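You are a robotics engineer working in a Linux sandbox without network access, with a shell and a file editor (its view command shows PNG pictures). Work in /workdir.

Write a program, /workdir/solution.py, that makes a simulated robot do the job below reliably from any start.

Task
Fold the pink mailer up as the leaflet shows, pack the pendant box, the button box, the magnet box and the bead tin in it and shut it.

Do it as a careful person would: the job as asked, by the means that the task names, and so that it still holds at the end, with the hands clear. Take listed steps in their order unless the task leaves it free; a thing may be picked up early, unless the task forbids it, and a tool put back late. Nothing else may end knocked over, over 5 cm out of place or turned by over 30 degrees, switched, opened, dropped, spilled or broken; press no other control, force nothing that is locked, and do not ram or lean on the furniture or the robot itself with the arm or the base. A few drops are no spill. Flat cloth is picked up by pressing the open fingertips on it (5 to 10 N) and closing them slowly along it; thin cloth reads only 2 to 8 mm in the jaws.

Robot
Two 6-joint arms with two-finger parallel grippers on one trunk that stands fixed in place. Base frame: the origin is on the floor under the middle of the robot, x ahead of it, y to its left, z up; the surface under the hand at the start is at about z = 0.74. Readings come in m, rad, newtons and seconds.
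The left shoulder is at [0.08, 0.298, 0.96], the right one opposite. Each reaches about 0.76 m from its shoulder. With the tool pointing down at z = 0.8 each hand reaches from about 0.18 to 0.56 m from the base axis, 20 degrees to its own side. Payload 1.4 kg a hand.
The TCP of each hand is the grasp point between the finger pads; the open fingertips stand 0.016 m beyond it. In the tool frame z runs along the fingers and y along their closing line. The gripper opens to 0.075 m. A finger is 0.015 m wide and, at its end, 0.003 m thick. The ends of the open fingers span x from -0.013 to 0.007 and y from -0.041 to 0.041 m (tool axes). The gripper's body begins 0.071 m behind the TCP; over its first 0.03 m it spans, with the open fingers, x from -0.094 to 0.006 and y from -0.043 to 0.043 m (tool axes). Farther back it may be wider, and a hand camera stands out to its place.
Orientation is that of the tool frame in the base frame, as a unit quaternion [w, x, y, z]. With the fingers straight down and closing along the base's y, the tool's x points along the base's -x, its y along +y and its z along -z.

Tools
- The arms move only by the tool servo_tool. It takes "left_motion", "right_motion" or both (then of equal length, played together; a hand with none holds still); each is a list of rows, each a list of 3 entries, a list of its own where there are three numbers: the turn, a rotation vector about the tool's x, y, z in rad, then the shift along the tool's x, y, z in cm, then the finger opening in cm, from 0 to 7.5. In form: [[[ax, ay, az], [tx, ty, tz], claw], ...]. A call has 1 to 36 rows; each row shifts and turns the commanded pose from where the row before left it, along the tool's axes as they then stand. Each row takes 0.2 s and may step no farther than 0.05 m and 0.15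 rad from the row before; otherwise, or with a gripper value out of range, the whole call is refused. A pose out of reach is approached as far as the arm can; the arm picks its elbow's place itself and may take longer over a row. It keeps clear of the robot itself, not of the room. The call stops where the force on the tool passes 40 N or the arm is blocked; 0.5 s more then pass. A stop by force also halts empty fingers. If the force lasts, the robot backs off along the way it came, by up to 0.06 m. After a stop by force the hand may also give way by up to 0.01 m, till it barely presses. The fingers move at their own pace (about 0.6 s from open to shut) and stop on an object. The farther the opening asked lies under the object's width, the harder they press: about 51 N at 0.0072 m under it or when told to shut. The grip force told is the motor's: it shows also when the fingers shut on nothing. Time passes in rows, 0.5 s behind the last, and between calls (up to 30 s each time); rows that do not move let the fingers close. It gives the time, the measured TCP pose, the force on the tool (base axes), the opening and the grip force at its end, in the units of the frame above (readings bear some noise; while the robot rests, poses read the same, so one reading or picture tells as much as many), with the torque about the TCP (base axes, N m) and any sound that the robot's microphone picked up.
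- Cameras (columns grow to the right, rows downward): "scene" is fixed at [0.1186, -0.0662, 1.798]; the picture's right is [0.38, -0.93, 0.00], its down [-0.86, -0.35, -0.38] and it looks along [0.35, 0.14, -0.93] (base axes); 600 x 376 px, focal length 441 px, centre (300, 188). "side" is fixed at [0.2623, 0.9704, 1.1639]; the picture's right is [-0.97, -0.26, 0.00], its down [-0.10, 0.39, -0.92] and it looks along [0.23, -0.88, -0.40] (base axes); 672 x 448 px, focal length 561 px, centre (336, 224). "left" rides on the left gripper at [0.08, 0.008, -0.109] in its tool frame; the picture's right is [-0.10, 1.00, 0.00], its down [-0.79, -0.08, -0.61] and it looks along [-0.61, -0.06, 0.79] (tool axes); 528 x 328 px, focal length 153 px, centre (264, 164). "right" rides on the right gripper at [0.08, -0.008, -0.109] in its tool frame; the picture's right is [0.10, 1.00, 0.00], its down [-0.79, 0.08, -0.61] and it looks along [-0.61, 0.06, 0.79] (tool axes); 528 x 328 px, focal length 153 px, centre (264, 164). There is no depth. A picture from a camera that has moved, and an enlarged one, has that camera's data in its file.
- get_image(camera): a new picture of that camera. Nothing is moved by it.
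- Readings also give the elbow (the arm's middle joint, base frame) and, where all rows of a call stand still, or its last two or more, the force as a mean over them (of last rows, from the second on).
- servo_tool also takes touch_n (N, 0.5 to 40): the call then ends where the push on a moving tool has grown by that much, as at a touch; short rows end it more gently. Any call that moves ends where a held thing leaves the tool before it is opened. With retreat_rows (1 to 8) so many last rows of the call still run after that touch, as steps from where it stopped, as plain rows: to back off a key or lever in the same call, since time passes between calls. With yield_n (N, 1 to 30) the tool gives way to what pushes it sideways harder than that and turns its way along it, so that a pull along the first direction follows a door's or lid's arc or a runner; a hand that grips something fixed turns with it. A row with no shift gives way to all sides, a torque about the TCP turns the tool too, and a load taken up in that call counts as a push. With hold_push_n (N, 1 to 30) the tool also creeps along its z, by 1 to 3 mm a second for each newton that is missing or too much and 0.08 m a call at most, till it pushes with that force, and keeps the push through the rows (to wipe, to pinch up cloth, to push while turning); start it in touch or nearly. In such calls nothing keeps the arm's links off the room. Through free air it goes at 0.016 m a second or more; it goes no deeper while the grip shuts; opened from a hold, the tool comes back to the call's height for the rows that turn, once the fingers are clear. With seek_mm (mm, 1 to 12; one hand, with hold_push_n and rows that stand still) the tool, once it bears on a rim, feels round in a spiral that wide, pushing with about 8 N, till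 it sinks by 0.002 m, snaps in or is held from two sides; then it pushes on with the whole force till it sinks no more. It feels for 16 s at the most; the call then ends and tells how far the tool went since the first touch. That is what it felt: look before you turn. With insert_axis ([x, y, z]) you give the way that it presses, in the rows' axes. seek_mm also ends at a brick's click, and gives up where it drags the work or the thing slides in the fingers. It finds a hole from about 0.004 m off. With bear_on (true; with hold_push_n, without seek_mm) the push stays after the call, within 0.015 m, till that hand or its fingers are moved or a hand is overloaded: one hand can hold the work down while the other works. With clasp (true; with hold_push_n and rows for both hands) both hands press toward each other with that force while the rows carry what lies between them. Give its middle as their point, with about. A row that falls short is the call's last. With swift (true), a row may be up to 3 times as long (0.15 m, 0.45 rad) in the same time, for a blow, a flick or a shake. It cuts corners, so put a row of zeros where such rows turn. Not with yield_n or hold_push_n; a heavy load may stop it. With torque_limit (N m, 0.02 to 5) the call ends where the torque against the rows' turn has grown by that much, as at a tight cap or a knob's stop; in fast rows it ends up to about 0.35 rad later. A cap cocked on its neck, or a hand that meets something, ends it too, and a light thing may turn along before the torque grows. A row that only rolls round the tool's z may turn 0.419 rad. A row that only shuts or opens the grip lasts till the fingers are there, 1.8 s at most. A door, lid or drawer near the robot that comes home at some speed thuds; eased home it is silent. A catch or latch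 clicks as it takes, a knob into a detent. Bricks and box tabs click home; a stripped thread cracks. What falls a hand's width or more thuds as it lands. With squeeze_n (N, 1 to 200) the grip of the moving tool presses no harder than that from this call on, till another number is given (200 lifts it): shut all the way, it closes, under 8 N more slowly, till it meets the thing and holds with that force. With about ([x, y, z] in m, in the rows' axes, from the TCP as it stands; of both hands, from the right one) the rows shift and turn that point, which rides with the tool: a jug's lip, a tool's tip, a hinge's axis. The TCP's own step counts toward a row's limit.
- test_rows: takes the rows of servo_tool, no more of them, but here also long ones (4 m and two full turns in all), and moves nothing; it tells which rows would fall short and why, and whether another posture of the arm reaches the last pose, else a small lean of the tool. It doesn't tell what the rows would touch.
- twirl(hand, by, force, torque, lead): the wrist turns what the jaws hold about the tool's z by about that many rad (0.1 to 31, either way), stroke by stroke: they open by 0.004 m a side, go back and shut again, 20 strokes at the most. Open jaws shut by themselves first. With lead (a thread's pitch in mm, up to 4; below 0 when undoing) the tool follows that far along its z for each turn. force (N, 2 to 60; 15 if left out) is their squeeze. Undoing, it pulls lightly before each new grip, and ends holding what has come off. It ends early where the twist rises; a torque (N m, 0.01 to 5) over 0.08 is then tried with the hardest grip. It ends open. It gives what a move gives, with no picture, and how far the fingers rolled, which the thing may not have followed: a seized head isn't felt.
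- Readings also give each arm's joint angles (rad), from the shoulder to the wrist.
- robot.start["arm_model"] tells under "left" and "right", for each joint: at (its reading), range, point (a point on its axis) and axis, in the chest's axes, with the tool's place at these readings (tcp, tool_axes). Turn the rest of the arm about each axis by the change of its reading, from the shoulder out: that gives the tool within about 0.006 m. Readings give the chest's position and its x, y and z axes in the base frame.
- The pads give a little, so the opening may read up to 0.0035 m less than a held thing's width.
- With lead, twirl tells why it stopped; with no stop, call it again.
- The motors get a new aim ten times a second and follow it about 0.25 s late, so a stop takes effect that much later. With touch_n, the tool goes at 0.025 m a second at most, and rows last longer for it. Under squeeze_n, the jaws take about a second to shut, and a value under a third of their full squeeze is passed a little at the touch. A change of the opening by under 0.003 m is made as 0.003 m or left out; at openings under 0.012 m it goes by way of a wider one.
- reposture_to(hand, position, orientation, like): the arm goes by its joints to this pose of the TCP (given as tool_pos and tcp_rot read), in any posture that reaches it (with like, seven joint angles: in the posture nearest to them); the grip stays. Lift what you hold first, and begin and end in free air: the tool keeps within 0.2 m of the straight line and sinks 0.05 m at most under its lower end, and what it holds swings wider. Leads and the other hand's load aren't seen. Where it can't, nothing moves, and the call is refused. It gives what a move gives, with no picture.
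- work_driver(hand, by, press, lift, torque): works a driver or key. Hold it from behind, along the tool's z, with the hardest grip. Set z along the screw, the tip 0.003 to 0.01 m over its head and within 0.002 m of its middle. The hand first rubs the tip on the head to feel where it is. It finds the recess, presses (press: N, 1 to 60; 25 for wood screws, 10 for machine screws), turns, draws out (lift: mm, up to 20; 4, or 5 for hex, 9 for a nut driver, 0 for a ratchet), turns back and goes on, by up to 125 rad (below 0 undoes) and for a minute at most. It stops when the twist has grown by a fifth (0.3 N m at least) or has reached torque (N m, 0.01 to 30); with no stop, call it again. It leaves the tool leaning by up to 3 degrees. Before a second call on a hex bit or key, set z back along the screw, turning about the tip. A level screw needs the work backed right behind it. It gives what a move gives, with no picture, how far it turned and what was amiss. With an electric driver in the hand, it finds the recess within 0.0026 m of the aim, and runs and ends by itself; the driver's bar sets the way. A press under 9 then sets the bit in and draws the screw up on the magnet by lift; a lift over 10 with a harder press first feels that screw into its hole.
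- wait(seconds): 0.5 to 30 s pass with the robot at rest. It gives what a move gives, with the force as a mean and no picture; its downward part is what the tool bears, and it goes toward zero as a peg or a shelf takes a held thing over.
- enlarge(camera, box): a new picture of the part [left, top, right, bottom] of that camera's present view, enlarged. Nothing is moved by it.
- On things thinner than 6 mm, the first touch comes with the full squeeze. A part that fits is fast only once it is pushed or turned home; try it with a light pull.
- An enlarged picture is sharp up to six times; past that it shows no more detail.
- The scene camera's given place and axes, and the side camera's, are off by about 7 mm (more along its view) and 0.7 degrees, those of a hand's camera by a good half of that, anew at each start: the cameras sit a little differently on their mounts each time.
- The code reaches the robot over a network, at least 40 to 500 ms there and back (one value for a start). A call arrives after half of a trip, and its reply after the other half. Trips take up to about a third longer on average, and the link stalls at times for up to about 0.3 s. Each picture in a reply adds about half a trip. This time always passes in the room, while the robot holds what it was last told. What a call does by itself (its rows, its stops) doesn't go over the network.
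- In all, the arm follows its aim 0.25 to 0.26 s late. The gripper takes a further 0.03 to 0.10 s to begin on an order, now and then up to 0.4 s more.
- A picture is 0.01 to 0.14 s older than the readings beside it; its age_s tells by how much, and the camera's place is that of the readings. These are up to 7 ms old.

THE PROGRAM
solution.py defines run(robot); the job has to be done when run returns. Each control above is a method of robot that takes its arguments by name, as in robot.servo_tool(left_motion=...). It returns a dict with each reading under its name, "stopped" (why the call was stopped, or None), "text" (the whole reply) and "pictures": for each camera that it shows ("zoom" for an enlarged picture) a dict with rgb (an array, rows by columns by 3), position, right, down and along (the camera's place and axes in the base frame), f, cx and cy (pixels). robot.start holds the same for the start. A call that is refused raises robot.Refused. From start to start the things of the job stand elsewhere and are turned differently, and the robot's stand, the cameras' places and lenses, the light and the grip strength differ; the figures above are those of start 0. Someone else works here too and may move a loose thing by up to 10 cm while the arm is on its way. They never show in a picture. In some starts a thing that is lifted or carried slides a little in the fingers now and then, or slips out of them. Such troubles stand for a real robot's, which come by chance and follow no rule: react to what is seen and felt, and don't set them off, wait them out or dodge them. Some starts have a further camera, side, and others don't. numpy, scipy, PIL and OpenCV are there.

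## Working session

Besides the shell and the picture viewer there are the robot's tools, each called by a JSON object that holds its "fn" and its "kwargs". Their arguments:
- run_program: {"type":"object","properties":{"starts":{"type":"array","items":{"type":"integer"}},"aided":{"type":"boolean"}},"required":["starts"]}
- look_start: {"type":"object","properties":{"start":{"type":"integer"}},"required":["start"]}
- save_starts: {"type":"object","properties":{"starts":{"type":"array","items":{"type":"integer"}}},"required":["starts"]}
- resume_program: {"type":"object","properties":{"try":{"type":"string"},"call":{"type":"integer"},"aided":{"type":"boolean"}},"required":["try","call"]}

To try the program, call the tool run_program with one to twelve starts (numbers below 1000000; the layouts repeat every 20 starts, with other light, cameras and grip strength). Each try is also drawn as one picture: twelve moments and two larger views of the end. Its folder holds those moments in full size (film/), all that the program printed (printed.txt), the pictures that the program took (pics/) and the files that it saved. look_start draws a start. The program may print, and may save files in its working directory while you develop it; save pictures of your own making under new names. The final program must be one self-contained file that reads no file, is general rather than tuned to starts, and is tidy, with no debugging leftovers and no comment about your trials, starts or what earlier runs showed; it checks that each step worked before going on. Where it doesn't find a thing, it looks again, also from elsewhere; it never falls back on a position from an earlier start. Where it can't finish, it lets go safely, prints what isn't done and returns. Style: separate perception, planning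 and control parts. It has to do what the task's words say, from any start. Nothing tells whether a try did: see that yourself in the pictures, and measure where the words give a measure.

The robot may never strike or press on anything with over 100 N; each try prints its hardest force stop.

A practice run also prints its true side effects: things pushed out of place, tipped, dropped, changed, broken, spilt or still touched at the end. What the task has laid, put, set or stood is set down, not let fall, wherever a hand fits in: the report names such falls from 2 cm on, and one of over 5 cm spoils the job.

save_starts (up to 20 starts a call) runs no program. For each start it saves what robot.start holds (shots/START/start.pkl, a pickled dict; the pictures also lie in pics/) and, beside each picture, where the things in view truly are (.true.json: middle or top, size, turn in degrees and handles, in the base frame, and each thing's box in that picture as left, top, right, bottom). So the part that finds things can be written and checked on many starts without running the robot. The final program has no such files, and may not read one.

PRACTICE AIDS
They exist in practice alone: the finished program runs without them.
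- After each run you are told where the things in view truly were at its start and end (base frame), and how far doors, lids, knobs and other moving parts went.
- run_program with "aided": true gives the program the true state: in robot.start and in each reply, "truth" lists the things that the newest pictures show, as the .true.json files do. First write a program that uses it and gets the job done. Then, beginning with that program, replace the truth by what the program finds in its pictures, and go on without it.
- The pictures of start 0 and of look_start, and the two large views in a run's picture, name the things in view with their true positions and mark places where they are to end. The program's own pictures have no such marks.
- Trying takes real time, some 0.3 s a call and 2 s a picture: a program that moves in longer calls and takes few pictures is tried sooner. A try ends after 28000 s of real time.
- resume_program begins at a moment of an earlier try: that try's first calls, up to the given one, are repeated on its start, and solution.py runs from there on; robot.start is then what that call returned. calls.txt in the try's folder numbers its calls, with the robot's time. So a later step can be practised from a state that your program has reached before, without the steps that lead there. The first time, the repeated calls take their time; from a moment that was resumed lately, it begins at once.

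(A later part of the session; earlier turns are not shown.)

```bash
cd /workdir && cat src/20_vision.py src/30_eyes.py
```

```text
# ----------------------------------------------------------------------------
# Perception
# ----------------------------------------------------------------------------

class View:
    """A picture with its camera. A hand's camera comes with the hand's pose as it was read."""

    def __init__(self, picture, name="scene", pose=None):
        self.name, self.pose = name, pose
        self.rgb = np.asarray(picture["rgb"], np.float32)
        self.f, self.centre = picture["f"], vec(picture["cx"], picture["cy"])
        self.given = rigid(np.c_[picture["right"], picture["down"], picture["along"]], 1000 * vec(*picture["position"]))
        self.camera = self.given
        self.joints = joints_for(name, pose)[0] if pose else None
        self.hidden = np.zeros(self.rgb.shape[:2], np.uint8)
        smooth = cv2.GaussianBlur(self.rgb, (0, 0), 0.8)
        red, green, blue = np.moveaxis(smooth, -1, 0)
        self.pink = (red + blue - 2 * green) / (red + green + blue + 60)

    def placed(self, errors, play=np.zeros(6)):
        """The camera's true pose, from the known errors and what this picture alone is off by."""
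        if self.pose is None:
            return nudge(errors[self.name] + play, self.given[:3, 3]) @ self.given
        mounted = self.given @ nudge(errors[self.name + " mount"], 0 * UP)
        return nudge(play, self.pose.p) @ misreading(self.name, self.joints, errors[self.name]) @ mounted

    def project(self, points, camera=None):
        camera = self.camera if camera is None else camera
        seen = (np.asarray(points, float) - camera[:3, 3]) @ camera[:3, :3]
        return self.centre + self.f * seen[..., :2] / np.maximum(seen[..., 2:], 1.0)

    def rays(self, pixels):
        flat = (np.asarray(pixels, float) - self.centre) / self.f
        return np.concatenate([flat, np.ones_like(flat[..., :1])], -1) @ self.camera[:3, :3].T

    def on_plane(self, pixels, z):
        rays = self.rays(pixels)
        return self.camera[:3, 3] + rays * ((z - self.camera[2, 3]) / rays[..., 2:])

    def sample(self, image, pixels, order=1, outside=0.0):
        """Pixel (i, j) covers the columns i to i + 1 and the rows j to j + 1."""
        return ndimage.map_coordinates(image, [pixels[..., 1] - 0.5, pixels[..., 0] - 0.5], order=order, cval=outside)

    def hide(self, solids, margin):
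        """Marks what these convex solids cover, widened by a margin in mm."""
        for corners in solids:
            depth = (corners - self.camera[:3, 3]) @ self.camera[:3, 2]
            if (depth > 15).sum() > 2:
                hull = cv2.convexHull(np.clip(self.project(corners[depth > 15]), -5000, 5000).astype(np.int32))
                cv2.fillConvexPoly(self.hidden, hull, 1)
                cv2.polylines(self.hidden, [hull], True, 1, int(np.clip(2 * margin * self.f / depth[depth > 15].mean(), 1, 60)))


def gripper_solids(hand, w):
    """Convex pieces of a gripper, in tool axes."""
    def block(*spans):
        return np.array(np.meshgrid(*spans), float).reshape(3, -1).T

    blade = ([(7, 0, 16), (-3, 0, 16), (7, 3, 16), (-3, 3, 16), (7, 0, -9), (-23, 0, -9), (7, 7, -9), (-23, 5, -9)],
             [(7, 0, -9), (-23, 0, -9), (7, 7, -9), (-23, 5, -9), (7, 0, -46), (-62, 0, -46), (7, 22, -46), (-62, 14, -46)],
             [(7, 0, -46), (-62, 0, -46), (7, 22, -46), (-62, 14, -46), (7, 0, -71), (7, 30, -71), (-92, 0, -58), (-92, 18, -71)])
    solids = [np.array(piece, float) * (1, f, 1) + (0, f * w / 2, 0) for f in (1, -1) for piece in blade]
    stalk = -8 * SIDE[hand]
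    return solids + [block((-90, 6), (-45, 45), (-88, -71)), block((-73, -15), (-29, 29), (-135, -88)),
                     block((-20, 85), (stalk - 6, stalk + 6), (-134, -120)), block((70, 106), (stalk - 14, stalk + 14), (-135, -105))]


def arm_solids(hand, pose):
    """Convex pieces of a whole arm, in the world."""
    def rod(a, b, radius):
        ring = np.array([(cos(t), sin(t), 0) for t in range(0, 360, 45)]) @ axes(vec(*b) - a, vec(3, 5, 8)).T * radius * 1.08
        return np.r_[ring + a, ring + b]

    frames = links(hand, joints_for(hand, pose)[0])
    rods = ((1, (0, 0, 0), (0, 0, 264), 34), (1, (0, -48, 264), (0, 48, 264), 34), (2, (0, 0, 0), (-60, 0, 55), 33),
            (2, (-60, 0, 45), (-60, 0, 245), 28), (3, (0, -35, 0), (0, 35, 0), 30), (3, (25, 0, -20), (25, 0, -55), 28),
            (3, (38, 0, -74), (92, 0, -74), 29), (4, (0, 0, 28), (0, 0, -36), 30))
    return ([apply(frames[link], rod(a, b, radius)) for link, a, b, radius in rods]
            + [apply(rigid(pose.R, pose.p), piece) for piece in gripper_solids(hand, pose.w)])


class Slab:
    """A panel as a convex solid, with points along the outlines of its two faces."""

    def __init__(self, name):
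        outline = PANELS[name].outline
        folds = [p for n, p in PANELS.items() if p.parent and name in (n, p.parent)]
        planes, pink, points, tangents = [(0, 0, 1, -BOARD), (0, 0, -1, 0)], [True, True], [], []
        for a, b in zip(outline, np.roll(outline, -1, 0)):
            along = unit(b - a)
            out = vec(along[1], -along[0])
            out *= np.sign(out @ (a - outline.mean(0)))
            planes.append((*out, 0, -out @ a))
            pink.append(any(abs(out @ p.outward) > 0.999 and abs((a - p.fold) @ p.outward) < 1 for p in folds))
            count = int(np.linalg.norm(b - a) / 5)
            for share in (np.arange(count) + 0.5) / max(count, 1):
                x, y = a + share * (b - a)
                if not (name == "front" and abs(x) < 13 and y < -RIM + 1 or name.endswith("inner") and abs(y) < 11):
                    points += [(x, y, 0), (x, y, BOARD)]
                    tangents += [(*along, 0)] * 2
        self.planes, self.pink = np.array(planes, float), np.array(pink)
        self.points, self.tangents = np.reshape(points, (-1, 3)), np.reshape(tangents, (-1, 3))


SLABS = {name: Slab(name) for name in PANELS}


def cast(frames, origin, rays):
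    """For each ray, the depth at which it meets the mailer and whether it meets a pink face there."""
    depth, pink = np.full(len(rays), np.inf), np.zeros(len(rays), bool)
    for name, slab in SLABS.items():
        R, p = frames[name][:3, :3], frames[name][:3, 3]
        rate = rays @ (R @ slab.planes[:, :3].T)
        rate[np.abs(rate) < 1e-9] = 1e-9
        crossing = -(slab.planes[:, :3] @ (R.T @ (origin - p)) + slab.planes[:, 3]) / rate
        entering = np.where(rate < 0, crossing, -np.inf)
        enter = entering.max(1)
        hit = (enter < np.where(rate > 0, crossing, np.inf).min(1)) & (enter > 0) & (enter < depth)
        depth[hit], pink[hit] = enter[hit], slab.pink[entering.argmax(1)[hit]]
    return depth, pink


OUTLINE_OWNER = np.array([name for name, slab in SLABS.items() for _ in slab.points])


def outline_points(frames, ahead=0.0):
    return np.concatenate([apply(frames[name], slab.points + ahead * slab.tangents) for name, slab in SLABS.items()])


def pink_borders(view, box):
    """The outline points at which the view should show pink ending: index, pixel, way out of the pink, pixels per mm."""
    frames = box.panel_frames()
    points = outline_points(frames)
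    pixels = view.project(points)
    tangents = view.project(outline_points(frames, 1.0)) - pixels
    length = np.linalg.norm(tangents, axis=1)
    depth = (points - view.camera[:3, 3]) @ view.camera[:3, 2]
    index = np.flatnonzero((depth > 25) & (length * depth / view.f > 0.25) & (view.sample(view.hidden, pixels, 0, 1) == 0))
    pixels, depth = pixels[index], depth[index]
    normals = tangents[index, ::-1] * (1, -1) / length[index, None]
    wide = np.maximum(1.5, 2.6 * view.f / depth)[:, None]
    sides = [cast(frames, view.camera[:3, 3], view.rays(pixels + step * normals)) for step in (-wide, -1.5, -0.3, 0.3, 1.5, wide)]
    far, pink = np.array([side[0] for side in sides]), np.array([side[1] for side in sides])
    slit = pink[0] & pink[5] & (np.abs(far[0] - depth) < 10) & (np.abs(far[5] - depth) < 10)
    keep = (np.minimum(far[2], far[3]) > depth - 6) & (pink[1] == pink[2]) & (pink[3] == pink[4]) & (pink[2] != pink[3]) & ~slit
    return index[keep], pixels[keep], (normals * np.where(pink[2], 1, -1)[:, None])[keep], view.f / depth[keep]


def find_steps(view, pixels, normals, reach):
    """Along each normal, within reach (pixels), the offset of the best fall from pink, and its strength."""
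    offsets = np.arange(-int(reach.max()) - 2, int(reach.max()) + 3)
    line = pixels[:, None] + offsets[:, None] * normals[:, None]
    across = normals[:, None, ::-1] * (1, -1)
    profile = sum(view.sample(view.pink, line + k * across) for k in (-1.5, 0, 1.5)) / 3
    fall = profile[:, :-2] - profile[:, 2:]
    fall[view.sample(view.hidden, line[:, 1:-1], 0, 1) > 0] = 0
    merit = np.minimum(fall, 0.08 + fall / 10) * np.exp(-(offsets[1:-1] / reach[:, None]) ** 2)
    merit[:, [0, -1]] = -1
    merit[:, 1:-1][(fall[:, 1:-1] < fall[:, :-2]) | (fall[:, 1:-1] < fall[:, 2:])] = -1
    rows, best = np.arange(len(pixels)), np.clip(merit.argmax(1), 1, fall.shape[1] - 2)
    before, peak, after = (fall[rows, best + k] for k in (-1, 0, 1))
    fine = np.clip((after - before) / np.maximum(2 * (2 * peak - before - after), 1e-6), -0.5, 0.5)
    found = offsets[1:-1][best] + fine
    return found, np.where(np.abs(found) <= reach, np.clip((peak - 0.012) / 0.03, 0, 1), 0)


class Fit:
    """Fits the mailer, and if asked the robot's errors, to the borders of the pink in some views.

    spread names the mailer's unknowns ("x", "y", "yaw" or a panel) with the standard deviations of their first
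    guesses. With doubt, the covariance of the errors that LEARNED lists, these are fitted too."""

    LEARNED = [("scene", k) for k in range(6)] + [(hand, k) for hand in HANDS for k in range(9)]
    PLAY = vec(1.2, 1.2, 1.0, 0.2, 0.2, 0.2)  # of a hand's camera, from picture to picture

    def __init__(self, box, views, errors, spread, doubt=None):
        self.start, self.views, self.known = box.copy(), views, errors
        spread = {**spread, **{(i, k): self.PLAY[k] for i, view in enumerate(views) if view.pose for k in range(6)}}
        self.names, self.prior = list(spread), np.diag(vec(*spread.values()) ** -2.0)
        if doubt is not None:
            self.names, self.prior = self.LEARNED + self.names, linalg.block_diag(np.linalg.inv(doubt), self.prior)
        self.values = np.zeros(len(self.names))

    def state(self, values):
        """The mailer, the errors, and each view's play."""
        box, errors = self.start.copy(), {name: known.copy() for name, known in self.known.items()}
        errors.update({i: np.zeros(6) for i in range(len(self.views))})
        for name, value in zip(self.names, values):
            if isinstance(name, tuple):
                errors[name[0]][name[1]] += value
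            elif name in box.folds:
                box.folds[name] += value
            elif name == "yaw":
                box.yaw += value
            else:
                box.origin["xyz".index(name)] += value
        return box, errors

    def measure(self, reach):
        """Looks for each border within reach (mm). Gives their outline indices, misses (pixels),
        tolerances, strengths, and how the misses change with the unknowns."""
        self.box, self.errors = self.state(self.values)
        points = outline_points(self.box.panel_frames())
        others = [self.state(self.values + 0.1 * e) for e in np.eye(len(self.names))]
        shifts = {k: outline_points(box.panel_frames()) for k, (box, _) in enumerate(others) if isinstance(self.names[k], str)}
        found = [(np.zeros(0, int), *np.zeros((3, 0)), np.zeros((0, len(self.names))))]
        for i, view in enumerate(self.views):
            view.camera = view.placed(self.errors, self.errors[i])
            index, pixels, normals, scale = pink_borders(view, self.box)
            if len(index):
                offsets, strength = find_steps(view, pixels, normals, np.clip(reach * scale, 2.5, 80))
                slopes = np.zeros((len(index), len(self.names)))
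                for k, (name, (_, errors)) in enumerate(zip(self.names, others)):
                    if k in shifts:
                        slopes[:, k] = ((view.project(shifts[k][index]) - pixels) * normals).sum(1) / 0.1
                    elif name[0] in (i, view.name):
                        slopes[:, k] = ((view.project(points[index], view.placed(errors, errors[i])) - pixels) * normals).sum(1) / 0.1
                found.append((index, -offsets, np.hypot(0.5, max(reach / 3, 0.8) * scale), strength, slopes))
        return [np.concatenate(part) for part in zip(*found)]

    def refine(self, reaches=(14, 10, 6, 4, 2.5, 2.5)):
        for reach in reaches:
            _, miss, noise, strength, slopes = self.measure(reach)
            step = np.zeros(len(self.names))
            for _ in range(5):
                trust = strength / (1 + ((miss + slopes @ step) / noise) ** 2) ** 2 / (2 * noise) ** 2
                normal = slopes.T @ (slopes * trust[:, None]) + self.prior
                step = -np.linalg.solve(normal, slopes.T @ (trust * miss) + self.prior @ self.values)
            self.values = self.values + step
        self.covariance = np.linalg.inv(normal)
        self.deviation = dict(zip(self.names, np.sqrt(np.diag(self.covariance))))
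        index, miss, noise, strength, _ = self.measure(2.5)
        good = strength * np.exp(-(miss / noise / 1.8) ** 2)
        self.agreement = {name: (good[OUTLINE_OWNER[index] == name].sum(), (OUTLINE_OWNER[index] == name).sum()) for name in PANELS}
        return self

    def score(self, names=PANELS):
        """The share of these panels' expected borders that were found."""
        good, count = np.reshape([self.agreement[name] for name in names], (-1, 2)).sum(0)
        return good / (count + 5)


def finger_outline(w):
    """Points along the open fingers' outline as their own camera sees it, and the outline's direction there."""
    corners = np.array([(6.7, 19.25, -42), (6.7, 6.3, -11), (6.7, 2.2, 14), (6.7, 0, 14), (-7.7, 0, 14), (-26.1, 0, -11), (-39.2, 0, -32)])
    sides = ((0, np.linspace(0.1, 0.85, 8)), (1, np.linspace(0.2, 0.85, 5)), (2, [0.5, 0.6]),
             (4, np.linspace(0.15, 0.9, 6)), (5, np.linspace(0.2, 0.9, 4)))
    points = np.array([corners[k] + t * (corners[k + 1] - corners[k]) for k, shares in sides for t in shares]) + (0, w / 2, 0)
    along = np.array([unit(corners[k + 1] - corners[k]) for k, shares in sides for _ in shares])
    return np.r_[points, points * (1, -1, 1)], np.r_[along, along * (-1, 1, -1)]


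def fit_mount(views):
    """How a hand's camera sits off its given place, from where it shows the open fingers."""
    view, mount = views[0], np.zeros(6)
    light = cv2.GaussianBlur(np.mean([v.rgb.max(2) for v in views], 0), (0, 0), 0.6)
    points, along = finger_outline(view.pose.w)
    in_tool = np.linalg.inv(rigid(view.pose.R, view.pose.p)) @ view.given

    def seen(values, ahead=0):
        return view.project(points + ahead * along, in_tool @ nudge(values, 0 * UP))

    for reach in (10, 6, 3, 2.5):
        normals = np.array([unit(t[::-1] * (-1, 1)) for t in seen(mount, 1) - seen(mount)])
        offsets = np.arange(-reach, reach + 0.01, 0.25)
        profile = view.sample(light, seen(mount)[:, None] + offsets[:, None] * normals[:, None])
        rise = profile[:, 4:] - profile[:, :-4]
        found = seen(mount) + offsets[2:-2][rise.argmax(1), None] * normals
        strength = np.clip((rise.max(1) - 6) / 12, 0, 1)
        mount = optimize.least_squares(lambda m: np.r_[((seen(m) - found) * normals).sum(1) * strength / 0.5, m / (2, 2, 5, 0.3, 0.3, 0.3)],
                                       mount, loss="soft_l1").x
    return mount


class Plan:
    """The table as seen from straight above, in cells of some mm: rows along x, columns along y."""

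    def __init__(self, cell):
        self.cell, self.low = cell, vec(-50, -700)
        x, y = np.meshgrid(np.arange(-50, 950, cell), np.arange(-700, 750, cell), indexing="ij")
        self.places = np.stack([x, y], -1) + cell / 2

    def draw(self, view, image, z=TABLE):
        """A picture's values in each cell, and whether the view shows the cell."""
        pixels = view.project(np.concatenate([self.places, np.full_like(self.places[..., :1], z)], -1))
        layers = [view.sample(layer, pixels) for layer in np.moveaxis(np.atleast_3d(image), -1, 0)]
        return np.squeeze(np.stack(layers, -1)), view.sample(view.hidden, pixels, 0, 1) == 0


def search_blank(view):
    """Where the flat blank's shape best matches the pink in a view of the whole table."""
    plan, best, half = Plan(5.0), (-np.inf, None), 70
    pink, shown = plan.draw(view, view.pink)
    votes = (np.clip((pink - np.median(pink[shown]) - 0.05) / 0.025, -1, 1) * shown).astype(np.float32)
    votes = np.pad(votes, half)
    for yaw in range(-180, 180, 3):
        shape = np.zeros((2 * half + 1, 2 * half + 1), np.float32)
        for panel in PANELS.values():
            cells = panel.outline @ turn(yaw * UP)[:2, :2].T / plan.cell + half
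            cv2.fillPoly(shape, [np.round(cells[:, ::-1] * 8).astype(np.int32)], 1, shift=3)
        match = cv2.matchTemplate(votes, shape, cv2.TM_CCORR)
        if match.max() > best[0]:
            best = match.max(), Mailer((*plan.places[np.unravel_index(match.argmax(), match.shape)], TABLE), yaw)
    return best[1]


class Eyes:
    """Takes the pictures, learns the errors of the cameras and the arms, and follows the mailer."""

    def __init__(self, arms):
        self.arms, self.errors = arms, arms.errors
        start = arms.robot.start["pictures"]
        self.errors["scene"] = np.zeros(6)
        self.doubt = np.diag(vec(5, 5, 8, 0.5, 0.5, 0.5, *[7, 7, 4, 0.6, 1, 1, 1.8, 1.8, 2] * 2) ** 2)
        self.whole = View(start["scene"])
        self.open_hand = {hand: [View(start[hand], hand, arms.as_read(hand))] for hand in HANDS}
        for hand in HANDS:
            self.errors[hand + " mount"] = fit_mount(self.open_hand[hand])

    def prepare(self, picture, name):
        """A view with its camera set right and the arms hidden."""
        view = View(picture, name, self.arms.as_read(name) if name in HANDS else None)
        view.camera = view.placed(self.errors)
        for hand in HANDS:
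            solids = arm_solids(hand, self.arms.pose(hand))
            view.hide(solids[8:16] if hand == name else solids, 3 if hand == name else 10)
        return view

    def take(self, name):
        return self.prepare(self.arms.call("get_image", camera=name)["pictures"][name], name)

    def close_up(self, points, margin=30):
        """An enlarged view of these points by the scene camera."""
        height, width = self.whole.hidden.shape
        corners = np.concatenate([points + margin * vec(x, y, 0) for x in (-1, 1) for y in (-1, 1)])
        pixels = self.whole.project(corners, self.whole.placed(self.errors))
        low, high = np.clip([pixels.min(0), pixels.max(0)], 0, (width, height)).astype(int).tolist()
        return self.prepare(self.arms.call("enlarge", camera="scene", box=low + high)["pictures"]["zoom"], "scene")

    def views(self, box, hands=HANDS):
        return [self.close_up(outline_points(box.panel_frames()))] + [self.take(hand) for hand in hands]

    def find_flat(self, box=None):
        """The flat blank, or None. Each sight of it also tells more about the errors."""
        for guess in (box, None) if box else (None,):
            guess = guess or search_blank(self.take("scene"))
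            views = self.views(guess)
            fit = Fit(guess, views, self.errors, {"x": 25, "y": 25, "yaw": 5}, self.doubt).refine((30, 20, 14, 10, 6, 4, 2.5, 2.5))
            seen(self, fit)
            if fit.score() > 0.5:
                self.errors.update({name: fit.errors[name] for name in ("scene",) + HANDS})
                self.doubt = fit.covariance[:len(self.doubt), :len(self.doubt)]
                return fit.box
        return None

    def follow(self, box, spread):
        views = self.views(box)
        fit = Fit(box, views, self.errors, {"x": 10, "y": 10, "yaw": 3, **spread}).refine((20, 14, 10, 6, 4, 2.5, 2.5))
        seen(self, fit)
        return fit.box
```

```bash
cd /workdir && cat src/35_plan.py src/40_arms.py src/50_moves.py
```

```text
# ----------------------------------------------------------------------------
# Planning: where a hand has to be, for a mailer in a given state. Places and
# directions are written in the mailer's frame.
# ----------------------------------------------------------------------------

FRONTWARD = (0, -1, 0)


def offset(box, pose, by, w=None):
    return shifted(pose, box.direction(by), w)


def backed(pose, distance, w=None):
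    """The pose drawn back along the fingers."""
    return shifted(pose, -distance * pose.R[:, 2], w)


def at_rest(box, hand):
    s = SIDE[hand]
    return box.tool((s * 250, -20, 170), (-s * 0.1, 0.35, -1), (s, -0.7, 0))


def pinning(box, hand, x, y, lean, forward):
    """Shut fingers on the flat card, leaning toward the hand's own side."""
    return box.tool((x, y, BOARD), (-SIDE[hand] * tan(lean), tan(forward), -1), FRONTWARD)


def on_handle(box, w=0.0, slope=0.0):
    """The left hand astride the creased inner wall, with the blank raised by slope about its right end."""
    pose = box.tool((-216, 24, BOARD / 2), (1, 0, 0), FRONTWARD, w, panel="left inner")
    return moved(nudge(np.r_[0, 0, 0, box.direction((0, slope, 0))], box.world((INNER_EDGE, 0, 0))), pose)


def on_ear(box, wall, angle, bend, w=0.0, lower=None):
    """The right hand astride an ear that is bent against its wall. lower: the gap to the finger beneath."""
    side, skew, y = (1, 15, 88) if wall == "back" else (-1, 28, 98)
    ear = f"right {wall} ear"
    tip = (101, side * y, BOARD / 2 + (0 if lower is None else w / 2 - lower))
    return box.folded({wall: angle, ear: bend}).tool(tip, (-cos(skew), -side * sin(skew), 0), FRONTWARD, w, panel=ear)


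def behind_back_wall(box, a):
    """The right hand's shut fingers behind the lid, and from 130 degrees on behind the wall itself. Also the lever."""
    r = np.interp(a, (100, 118, 132), (198, 150, 66))
    gap = max(4.5, 27 * cos(a) + 6 * sin(a))
    tip = (np.interp(a, (70, 100), (30, -10)), FRONT + r * cos(a) + gap * sin(a), max(BOARD / 2 + r * sin(a) - gap * cos(a), 10))
    return box.tool(tip, (np.interp(a, (100, 135), (-1, -0.6)), np.interp(a, (90, 125, 145), (0.25, -0.35, -0.25)), -0.7), FRONTWARD), r


def before_front_wall(box, a, tilt=30.0):
    """The right hand's shut fingers against the front wall: its edge rides up their flank, then their tip pushes."""
    if a < 90 - tilt:
        y, z = -FRONT - WALL * cos(a) + 22 * sin(tilt) - 8 * cos(tilt), WALL * sin(a) - 22 * cos(tilt) - 8 * sin(tilt)
    else:
        r = np.interp(a, (70, 100), (56, 65))
        y, z = -FRONT - r * cos(a) - 4.5 * sin(a), BOARD / 2 + r * sin(a) - 4.5 * cos(a)
    return box.tool((-45, y, max(z, 8)), (-0.25, tan(tilt), -1), (1, 0, 0))


def on_front_wall(box, hand, w=0.0, a=88.0, x=62.0, lean=30.0):
    """A hand astride the upright front wall."""
    s = SIDE[hand]
    return box.folded({"front": a}).tool((s * x, -RIM + 34, BOARD / 2), (-s * sin(lean), cos(lean), 0), (s, 0, 0), w, panel="front")


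def ear_point(box, hand, wall, a, gap, height):
    """A point just outside an ear that is folded by a, in the mailer's frame."""
    ear = f"{hand} {wall} ear"
    flat = (SIDE[hand] * (EAR_FOLD + 35), (FRONT + height) * (1 if wall == "back" else -1), BOARD / 2 - gap)
    return box.local(apply(box.folded({ear: a}).panel_frames()[ear], flat))


def under_wing(box, hand, a, gap=6.0):
    """Shut fingers that come in from the side, below the lid's wing, to start a back ear."""
    s, swing = SIDE[hand], np.interp(a, (0, 50, 100), (0, 12, 35))
    return box.tool(ear_point(box, hand, "back", a, gap, 14), (-s * cos(swing), sin(swing), -tan(45)), (-s * sin(swing), -cos(swing), 0))


def outside_ear(box, hand, wall, a, gap=0.0):
    """Shut fingers that come from above and push an ear round."""
    s = SIDE[hand]
    forward = 24 if wall == "back" else np.interp(a, (0, 140), (14, -4))
    tip = ear_point(box, hand, wall, a, gap + np.interp(a, (0, 90, 150), (5, 7, 5)), 13 if wall == "back" else 18)
    return box.tool(tip, (-s * tan(38), tan(forward), -1), (s, 0, 0))


def on_back_ear(box, hand, angle):
    """A hand astride a folded back ear, with the back wall at this angle."""
    s, ear = SIDE[hand], hand + " back ear"
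    tip = (s * (EAR_FOLD + 33), FRONT + 50, BOARD / 2)
    return box.folded({"back": angle, ear: 90}).tool(tip, (-s * sin(38), -cos(38), 0), (s, 0, 0), panel=ear)


def with_side(box, hand, outer, fold):
    """The mailer with an outer wall raised, and the two folds above it bent by fold in all."""
    top = np.interp(fold, (0, 100, 180), (0, 25, 90))
    return box.folded({hand + " outer": outer, hand + " top": top, hand + " inner": fold - top})


def on_inner(box, hand, outer, fold, w=0.0):
    """A hand astride the free edge of an inner wall."""
    s = SIDE[hand]
    return with_side(box, hand, outer, fold).tool((s * 216, -12, BOARD / 2), (-s, 0.36, 0), FRONTWARD, w, panel=hand + " inner")


def scooping(box, hand, outer):
    """An open hand with one fingertip on the outer wall. The other finger turns the inner wall over."""
    s = SIDE[hand]
    lean, forward, w, y = (np.interp(outer, (45, 90), values) for values in ((58, 27), (10, 27), (62, 67), (-10, 4)))
    tip = (s * (SIDE_FOLD + 56 * cos(outer) + 3 * sin(outer)), y, BOARD / 2 + 56 * sin(outer) - 3 * cos(outer))
    return box.tool(tip, (-s * tan(lean), tan(forward) / cos(lean), -1), FRONTWARD, w, -s)


def squeezing(box, hand, fold):
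    """One finger on the upright outer wall, the other on the inner wall as that comes down."""
    s, lean = SIDE[hand], np.interp(fold, (90, 110, 180), (25, 22, 0))
    flat = (s * (INNER_FOLD + 54), 9, -np.interp(fold, (90, 160), (2.5, 0)))
    tip = box.local(apply(with_side(box, hand, 90, fold).panel_frames()[hand + " inner"], flat))
    return box.tool(tip, (-s * tan(lean), tan(29), -1), FRONTWARD, (SIDE_FOLD + 2 - s * tip[0]) / cos(lean), s)


def on_side_wall(box, hand, w=0.0, y=-8.0, forward=26.0, z=38.0):
    """A hand astride a finished side wall."""
    return box.tool((SIDE[hand] * EAR_FOLD, y, z), (0, tan(forward), -1), FRONTWARD, w)


def over_side_wall(box, hand, w, z, roll=0.0):
    """A hand astride a rolled side wall, leaning so that its palm can bear on the top. roll turns the fingertips outward."""
    s = SIDE[hand]
    return moved(nudge(np.r_[0, 0, 0, box.direction((0, -s * roll, 0))], box.world((s * EAR_FOLD, 0, 81))), on_side_wall(box, hand, w, 13, 32, z))


def on_tuck(box, hand, w=0.0):
    """A hand astride a corner of the tuck flap."""
    s, lean = SIDE[hand], max(72 - box.folds["back"] - box.folds["lid"] - box.folds["tuck"], 0)
    tip, pointing, camera = (s * 40, TUCK_FOLD + 42, BOARD / 2), (-s * cos(20), -sin(20) * cos(lean), -sin(20) * sin(lean)), (0, -cos(lean), -sin(lean))
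    return box.tool(tip, pointing, camera, w, panel="tuck")


def round_wing(box, hand, a, behind=0.0):
    """One finger behind the lid, the other on a wing that is folded by a."""
    s, reach, gap = SIDE[hand], 46, np.interp(a, (0, 90, 160), (4.5, 2.5, 1.5))
    out, ahead = reach * cos(a) + gap * sin(a), BOARD / 2 + reach * sin(a) - gap * cos(a)
    return box.tool((s * (WING_FOLD + out), 184, ahead - behind), (-s, -0.45, 0), (0, -1, 0), max(ahead + 1, 0), s, panel="lid")


def on_rim(box, hand):
    """Shut fingers on top of a side wall, clear of the lid and its wings."""
    s = SIDE[hand]
    return box.tool((s * 78.5, -18, 81), (-s * tan(33), tan(15), -1), FRONTWARD)


def over_ridge(box, hand, tilt, gap=0.0):
    """One finger on the tuck flap and the other behind the lid."""
    s, frames = SIDE[hand], box.panel_frames()
    front = box.local(apply(frames["tuck"], (s * 25, TUCK_FOLD + 46, -1 - gap)))
    to_lid = np.linalg.inv(frames["lid"]) @ box.frame()
    w = -(apply(to_lid, front)[2] + 1 + gap) / (to_lid[2, :3] @ vec(0, cos(tilt), sin(tilt)))
    return box.tool(front, (-s * tan(32), sin(tilt), -cos(tilt)), (s, 0, 0), np.clip(w, 40, 74), s)


def on_lid(box, hand, tilt, w, back=30.0):
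    """The rear finger on the lid, this far from the tuck's fold."""
    s = SIDE[hand]
    tip = box.local(apply(box.panel_frames()["lid"], (s * 25, TUCK_FOLD - back, -1)))
    return box.tool(tip, (-s * tan(32), sin(tilt), -cos(tilt)), (s, 0, 0), w, -s)


def with_lid(box, back, lid, tuck):
    return box.folded({"back": back, "lid": lid, "tuck": tuck})


# ----------------------------------------------------------------------------
# Control
# ----------------------------------------------------------------------------

ROW_TIME, ROW_SHIFT, ROW_TURN, CALL_ROWS = 0.2, 48.0, 8.3, 36


class Arms:
    """Moves the hands through poses. These are true poses, as far as the arms' errors are known."""

    def __init__(self, robot):
        self.robot, self.reading, self.heard = robot, robot.start, ""
        self.errors = {hand: np.zeros(9) for hand in HANDS}
        self.told = {hand: self.as_read(hand) for hand in HANDS}

    def call(self, name, **arguments):
        reply = getattr(self.robot, name)(**arguments)
        if "left_tool_pos" in reply:
            self.reading = reply
        self.heard += " ".join(re.findall(r"heard: .*", reply["text"]))
        return reply

    def as_read(self, hand):
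        w, x, y, z = self.reading[hand + "_tcp_rot"]
        return Pose(1000 * vec(*self.reading[hand + "_tool_pos"]), Rotation.from_quat([x, y, z, w]).as_matrix(),
                    1000 * self.reading[hand + "_grip_width"])

    def to_true(self, hand, pose):
        return moved(misreading(hand, joints_for(hand, pose)[0], self.errors[hand]), pose)

    def to_told(self, hand, pose):
        errors = self.errors[hand]
        q = joints_for(hand, shifted(pose, -errors[:3]))[0] - errors[3:]
        return moved(np.linalg.inv(misreading(hand, q, errors)), pose)

    def pose(self, hand):
        return self.to_true(hand, self.as_read(hand))

    def aim(self, hand):
        return self.to_true(hand, self.told[hand])

    def tip(self, hand, finger=0):
        return fingertip(self.pose(hand), finger)

    def force(self, hand):
        return vec(*self.reading[hand + "_contact_force"])

    def lag(self, hand):
        """From where the fingertip is to where it was told to be."""
        return fingertip(self.aim(hand)) - self.tip(hand)

    def wait(self, seconds):
        self.call("wait", seconds=seconds)

    def move(self, ways, speed=200.0, spin=40.0, carrying=False, may_stop=False, **options):
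        """Takes each hand through its list of poses, in step. Gives the reason of a stop, which fails unless it may stop.

        The robot stops when a thing leaves the fingers. Unless they are carrying it, the move then goes on."""
        count = max(map(len, ways.values()))
        ahead = [{hand: self.to_told(hand, way[min(i, len(way) - 1)]) for hand, way in ways.items()} for i in range(count)]
        for _ in range(30):
            rows = [{hand: self.told[hand] for hand in ways}]
            for goal in ahead:
                legs = {hand: (rows[-1][hand], goal[hand]) for hand in ways}
                count = max(max(np.linalg.norm(b.p - a.p) / min(speed * ROW_TIME, ROW_SHIFT),
                                np.linalg.norm(turn_between(a.R, b.R)) / min(spin * ROW_TIME, ROW_TURN)) for a, b in legs.values())
                count = max(1, int(np.ceil(count - 1e-3)))
                rows += [{hand: between(a, b, (k + 1) / count) for hand, (a, b) in legs.items()} for k in range(count)]
            stopped, last = self.play(rows[:CALL_ROWS + 1], options)
            ahead = rows[last + (not stopped):]
            if not ahead or stopped and (carrying or "left the tool" not in stopped):
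                break
        if stopped and not may_stop:
            raise Failure("a move was stopped: " + stopped)
        return stopped

    def play(self, rows, options):
        """One call. Gives the reason of a stop, and the last row that was begun."""
        ways = {hand: [row[hand] for row in rows] for hand in rows[0]}
        motions = {hand + "_motion": [[np.radians(turn_between(a.R, b.R)).tolist(), (a.R.T @ (b.p - a.p) / 10).tolist(),
                                       float(np.clip(b.w / 10, 0, 7.5))] for a, b in zip(way, way[1:])] for hand, way in ways.items()}
        reply = self.call("servo_tool", **motions, **options)
        short = re.search(r"hand out of reach.*", reply["text"])
        stopped = reply["stopped"] or (short and short.group(0))
        row = re.search(r"row (\d+)", stopped or "")
        last = min(int(row.group(1)), len(rows) - 1) if row else len(rows) - 1
        for hand, way in ways.items():
            a, b, now = way[last - 1], way[last], self.as_read(hand)
            step = b.p - a.p
            if "now the measured one" in (stopped or "") or hand + " hand out of reach" in reply["text"]:
                self.told[hand] = now._replace(w=b.w)
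            elif stopped and step @ step > 1e-6:
                self.told[hand] = b._replace(p=a.p + step * ((now.p - a.p) @ step) / (step @ step))
            else:
                self.told[hand] = b
        return stopped, last

    def go(self, hand, *poses, **options):
        return self.move({hand: list(poses)}, **options)

    def shift(self, hand, by, w=None, **options):
        return self.go(hand, shifted(self.aim(hand), by, w), **options)

    def settle(self, hand, pose, finger=0, rounds=2, limit=12.0):
        """Adds to the command what the arm gives under its load, so that the fingertip gets to the pose."""
        for _ in range(rounds):
            miss = fingertip(pose, finger) - self.tip(hand, finger)
            if np.linalg.norm(miss) < 1.5:
                break
            self.shift(hand, miss * min(1.0, limit / np.linalg.norm(miss)), speed=60)


class Moves:
    """The moves that several steps share. Places and directions are given in the mailer's frame."""

    def __init__(self, robot):
        self.arms = Arms(robot)
        self.eyes = Eyes(self.arms)
        self.box = None

    def exerting(self, hand, pose, force, finger=0):
        return loaded(hand, pose, self.box.direction(force), finger)

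    def rest(self, *hands):
        self.arms.move({hand: [at_rest(self.box, hand)] for hand in hands or HANDS})

    def look(self, **spread):
        self.box = self.eyes.follow(self.box, {name.replace("_", " "): value for name, value in spread.items()})

    def pin(self, hand, x, y, lean, forward=0, force=(0, 0, -24), above=80):
        """Presses the card to the table with shut fingers."""
        pose = pinning(self.box, hand, x, y, lean, forward)
        self.arms.go(hand, shifted(pose, above * UP), shifted(pose, 12 * UP))
        self.arms.go(hand, pose, self.exerting(hand, pose, force), speed=60)
        say(self, "pin", hand)

    def grip(self, hand, pose, w=44.0, depth=50.0):
        """Comes in along the open fingers and shuts them."""
        self.arms.go(hand, shifted(backed(pose, depth + 5, w), 40 * UP), backed(pose, depth, w), backed(pose, 0, w))
        self.arms.go(hand, pose)
        say(self, "gripped", hand)

    def let_go(self, hand, w=36.0, depth=45.0):
        pose = self.arms.pose(hand)
        self.arms.go(hand, backed(pose, 0, w))
        self.arms.go(hand, backed(pose, depth, w), shifted(backed(pose, depth + 5, w), 45 * UP))

    def lift_off(self, *hands, height=110):
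        poses = {hand: self.arms.pose(hand)._replace(w=self.arms.aim(hand).w) for hand in hands}
        self.arms.move({hand: [shifted(pose, 3 * UP), shifted(pose, height * UP)] for hand, pose in poses.items()})

    def slide(self, origin, yaw, spots, press=6.0):
        """Drags the mailer to a new place with a fingertip of each hand."""
        arms, start = self.arms, self.box
        swing = wrap(yaw - start.yaw)
        steps = 2 + int(max(abs(swing) / 12, np.linalg.norm(origin - start.origin) / 45))
        stages = [Mailer(start.origin + share * (origin - start.origin), start.yaw + share * swing, start.folds)
                  for share in np.linspace(0, 1, steps)]
        ways = {hand: [Pose(stage.world((*spots[hand], BOARD)), axes((0.1, 0.33 * s, -1), (-1, 0, 0)), 0.0) for stage in stages]
                for hand, s in SIDE.items()}
        ways = {hand: [shifted(pose, -pose.R @ FINGERTIP) for pose in way] for hand, way in ways.items()}
        arms.move({hand: [shifted(way[0], 100 * UP), shifted(way[0], 12 * UP)] for hand, way in ways.items()})
        arms.move({hand: [loaded(hand, way[0], -press / 2 * UP)] for hand, way in ways.items()}, speed=50)
        say(self, "slide down", *HANDS)
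        bias = {hand: -1.5 * UP for hand in HANDS}
        for k in list(range(1, steps)) + [steps - 1] * 2:
            misses = {hand: (fingertip(way[k]) - arms.tip(hand)) * (1, 1, 0) for hand, way in ways.items()}
            if k == steps - 1 and max(map(np.linalg.norm, misses.values())) < 4:
                break
            poses = {}
            for hand, way in ways.items():
                bias[hand] = bias[hand] + np.clip((arms.force(hand)[2] - press - 2) / 3.5, -2, 2) * UP
                poses[hand] = [loaded(hand, shifted(way[k], bias[hand] + 2 * UP), press * (0.7 * unit(way[k].p - way[k - 1].p) - UP))]
            arms.move(poses, speed=100)
            for hand, way in ways.items():
                bias[hand] = bias[hand] + np.clip(0.7 * (fingertip(way[k]) - arms.tip(hand)), -10, 10) * (1, 1, 0)
            self.box = stages[k]
            say(self, "slid", *HANDS)
        self.box = stages[-1]
        self.lift_off(*HANDS)
```

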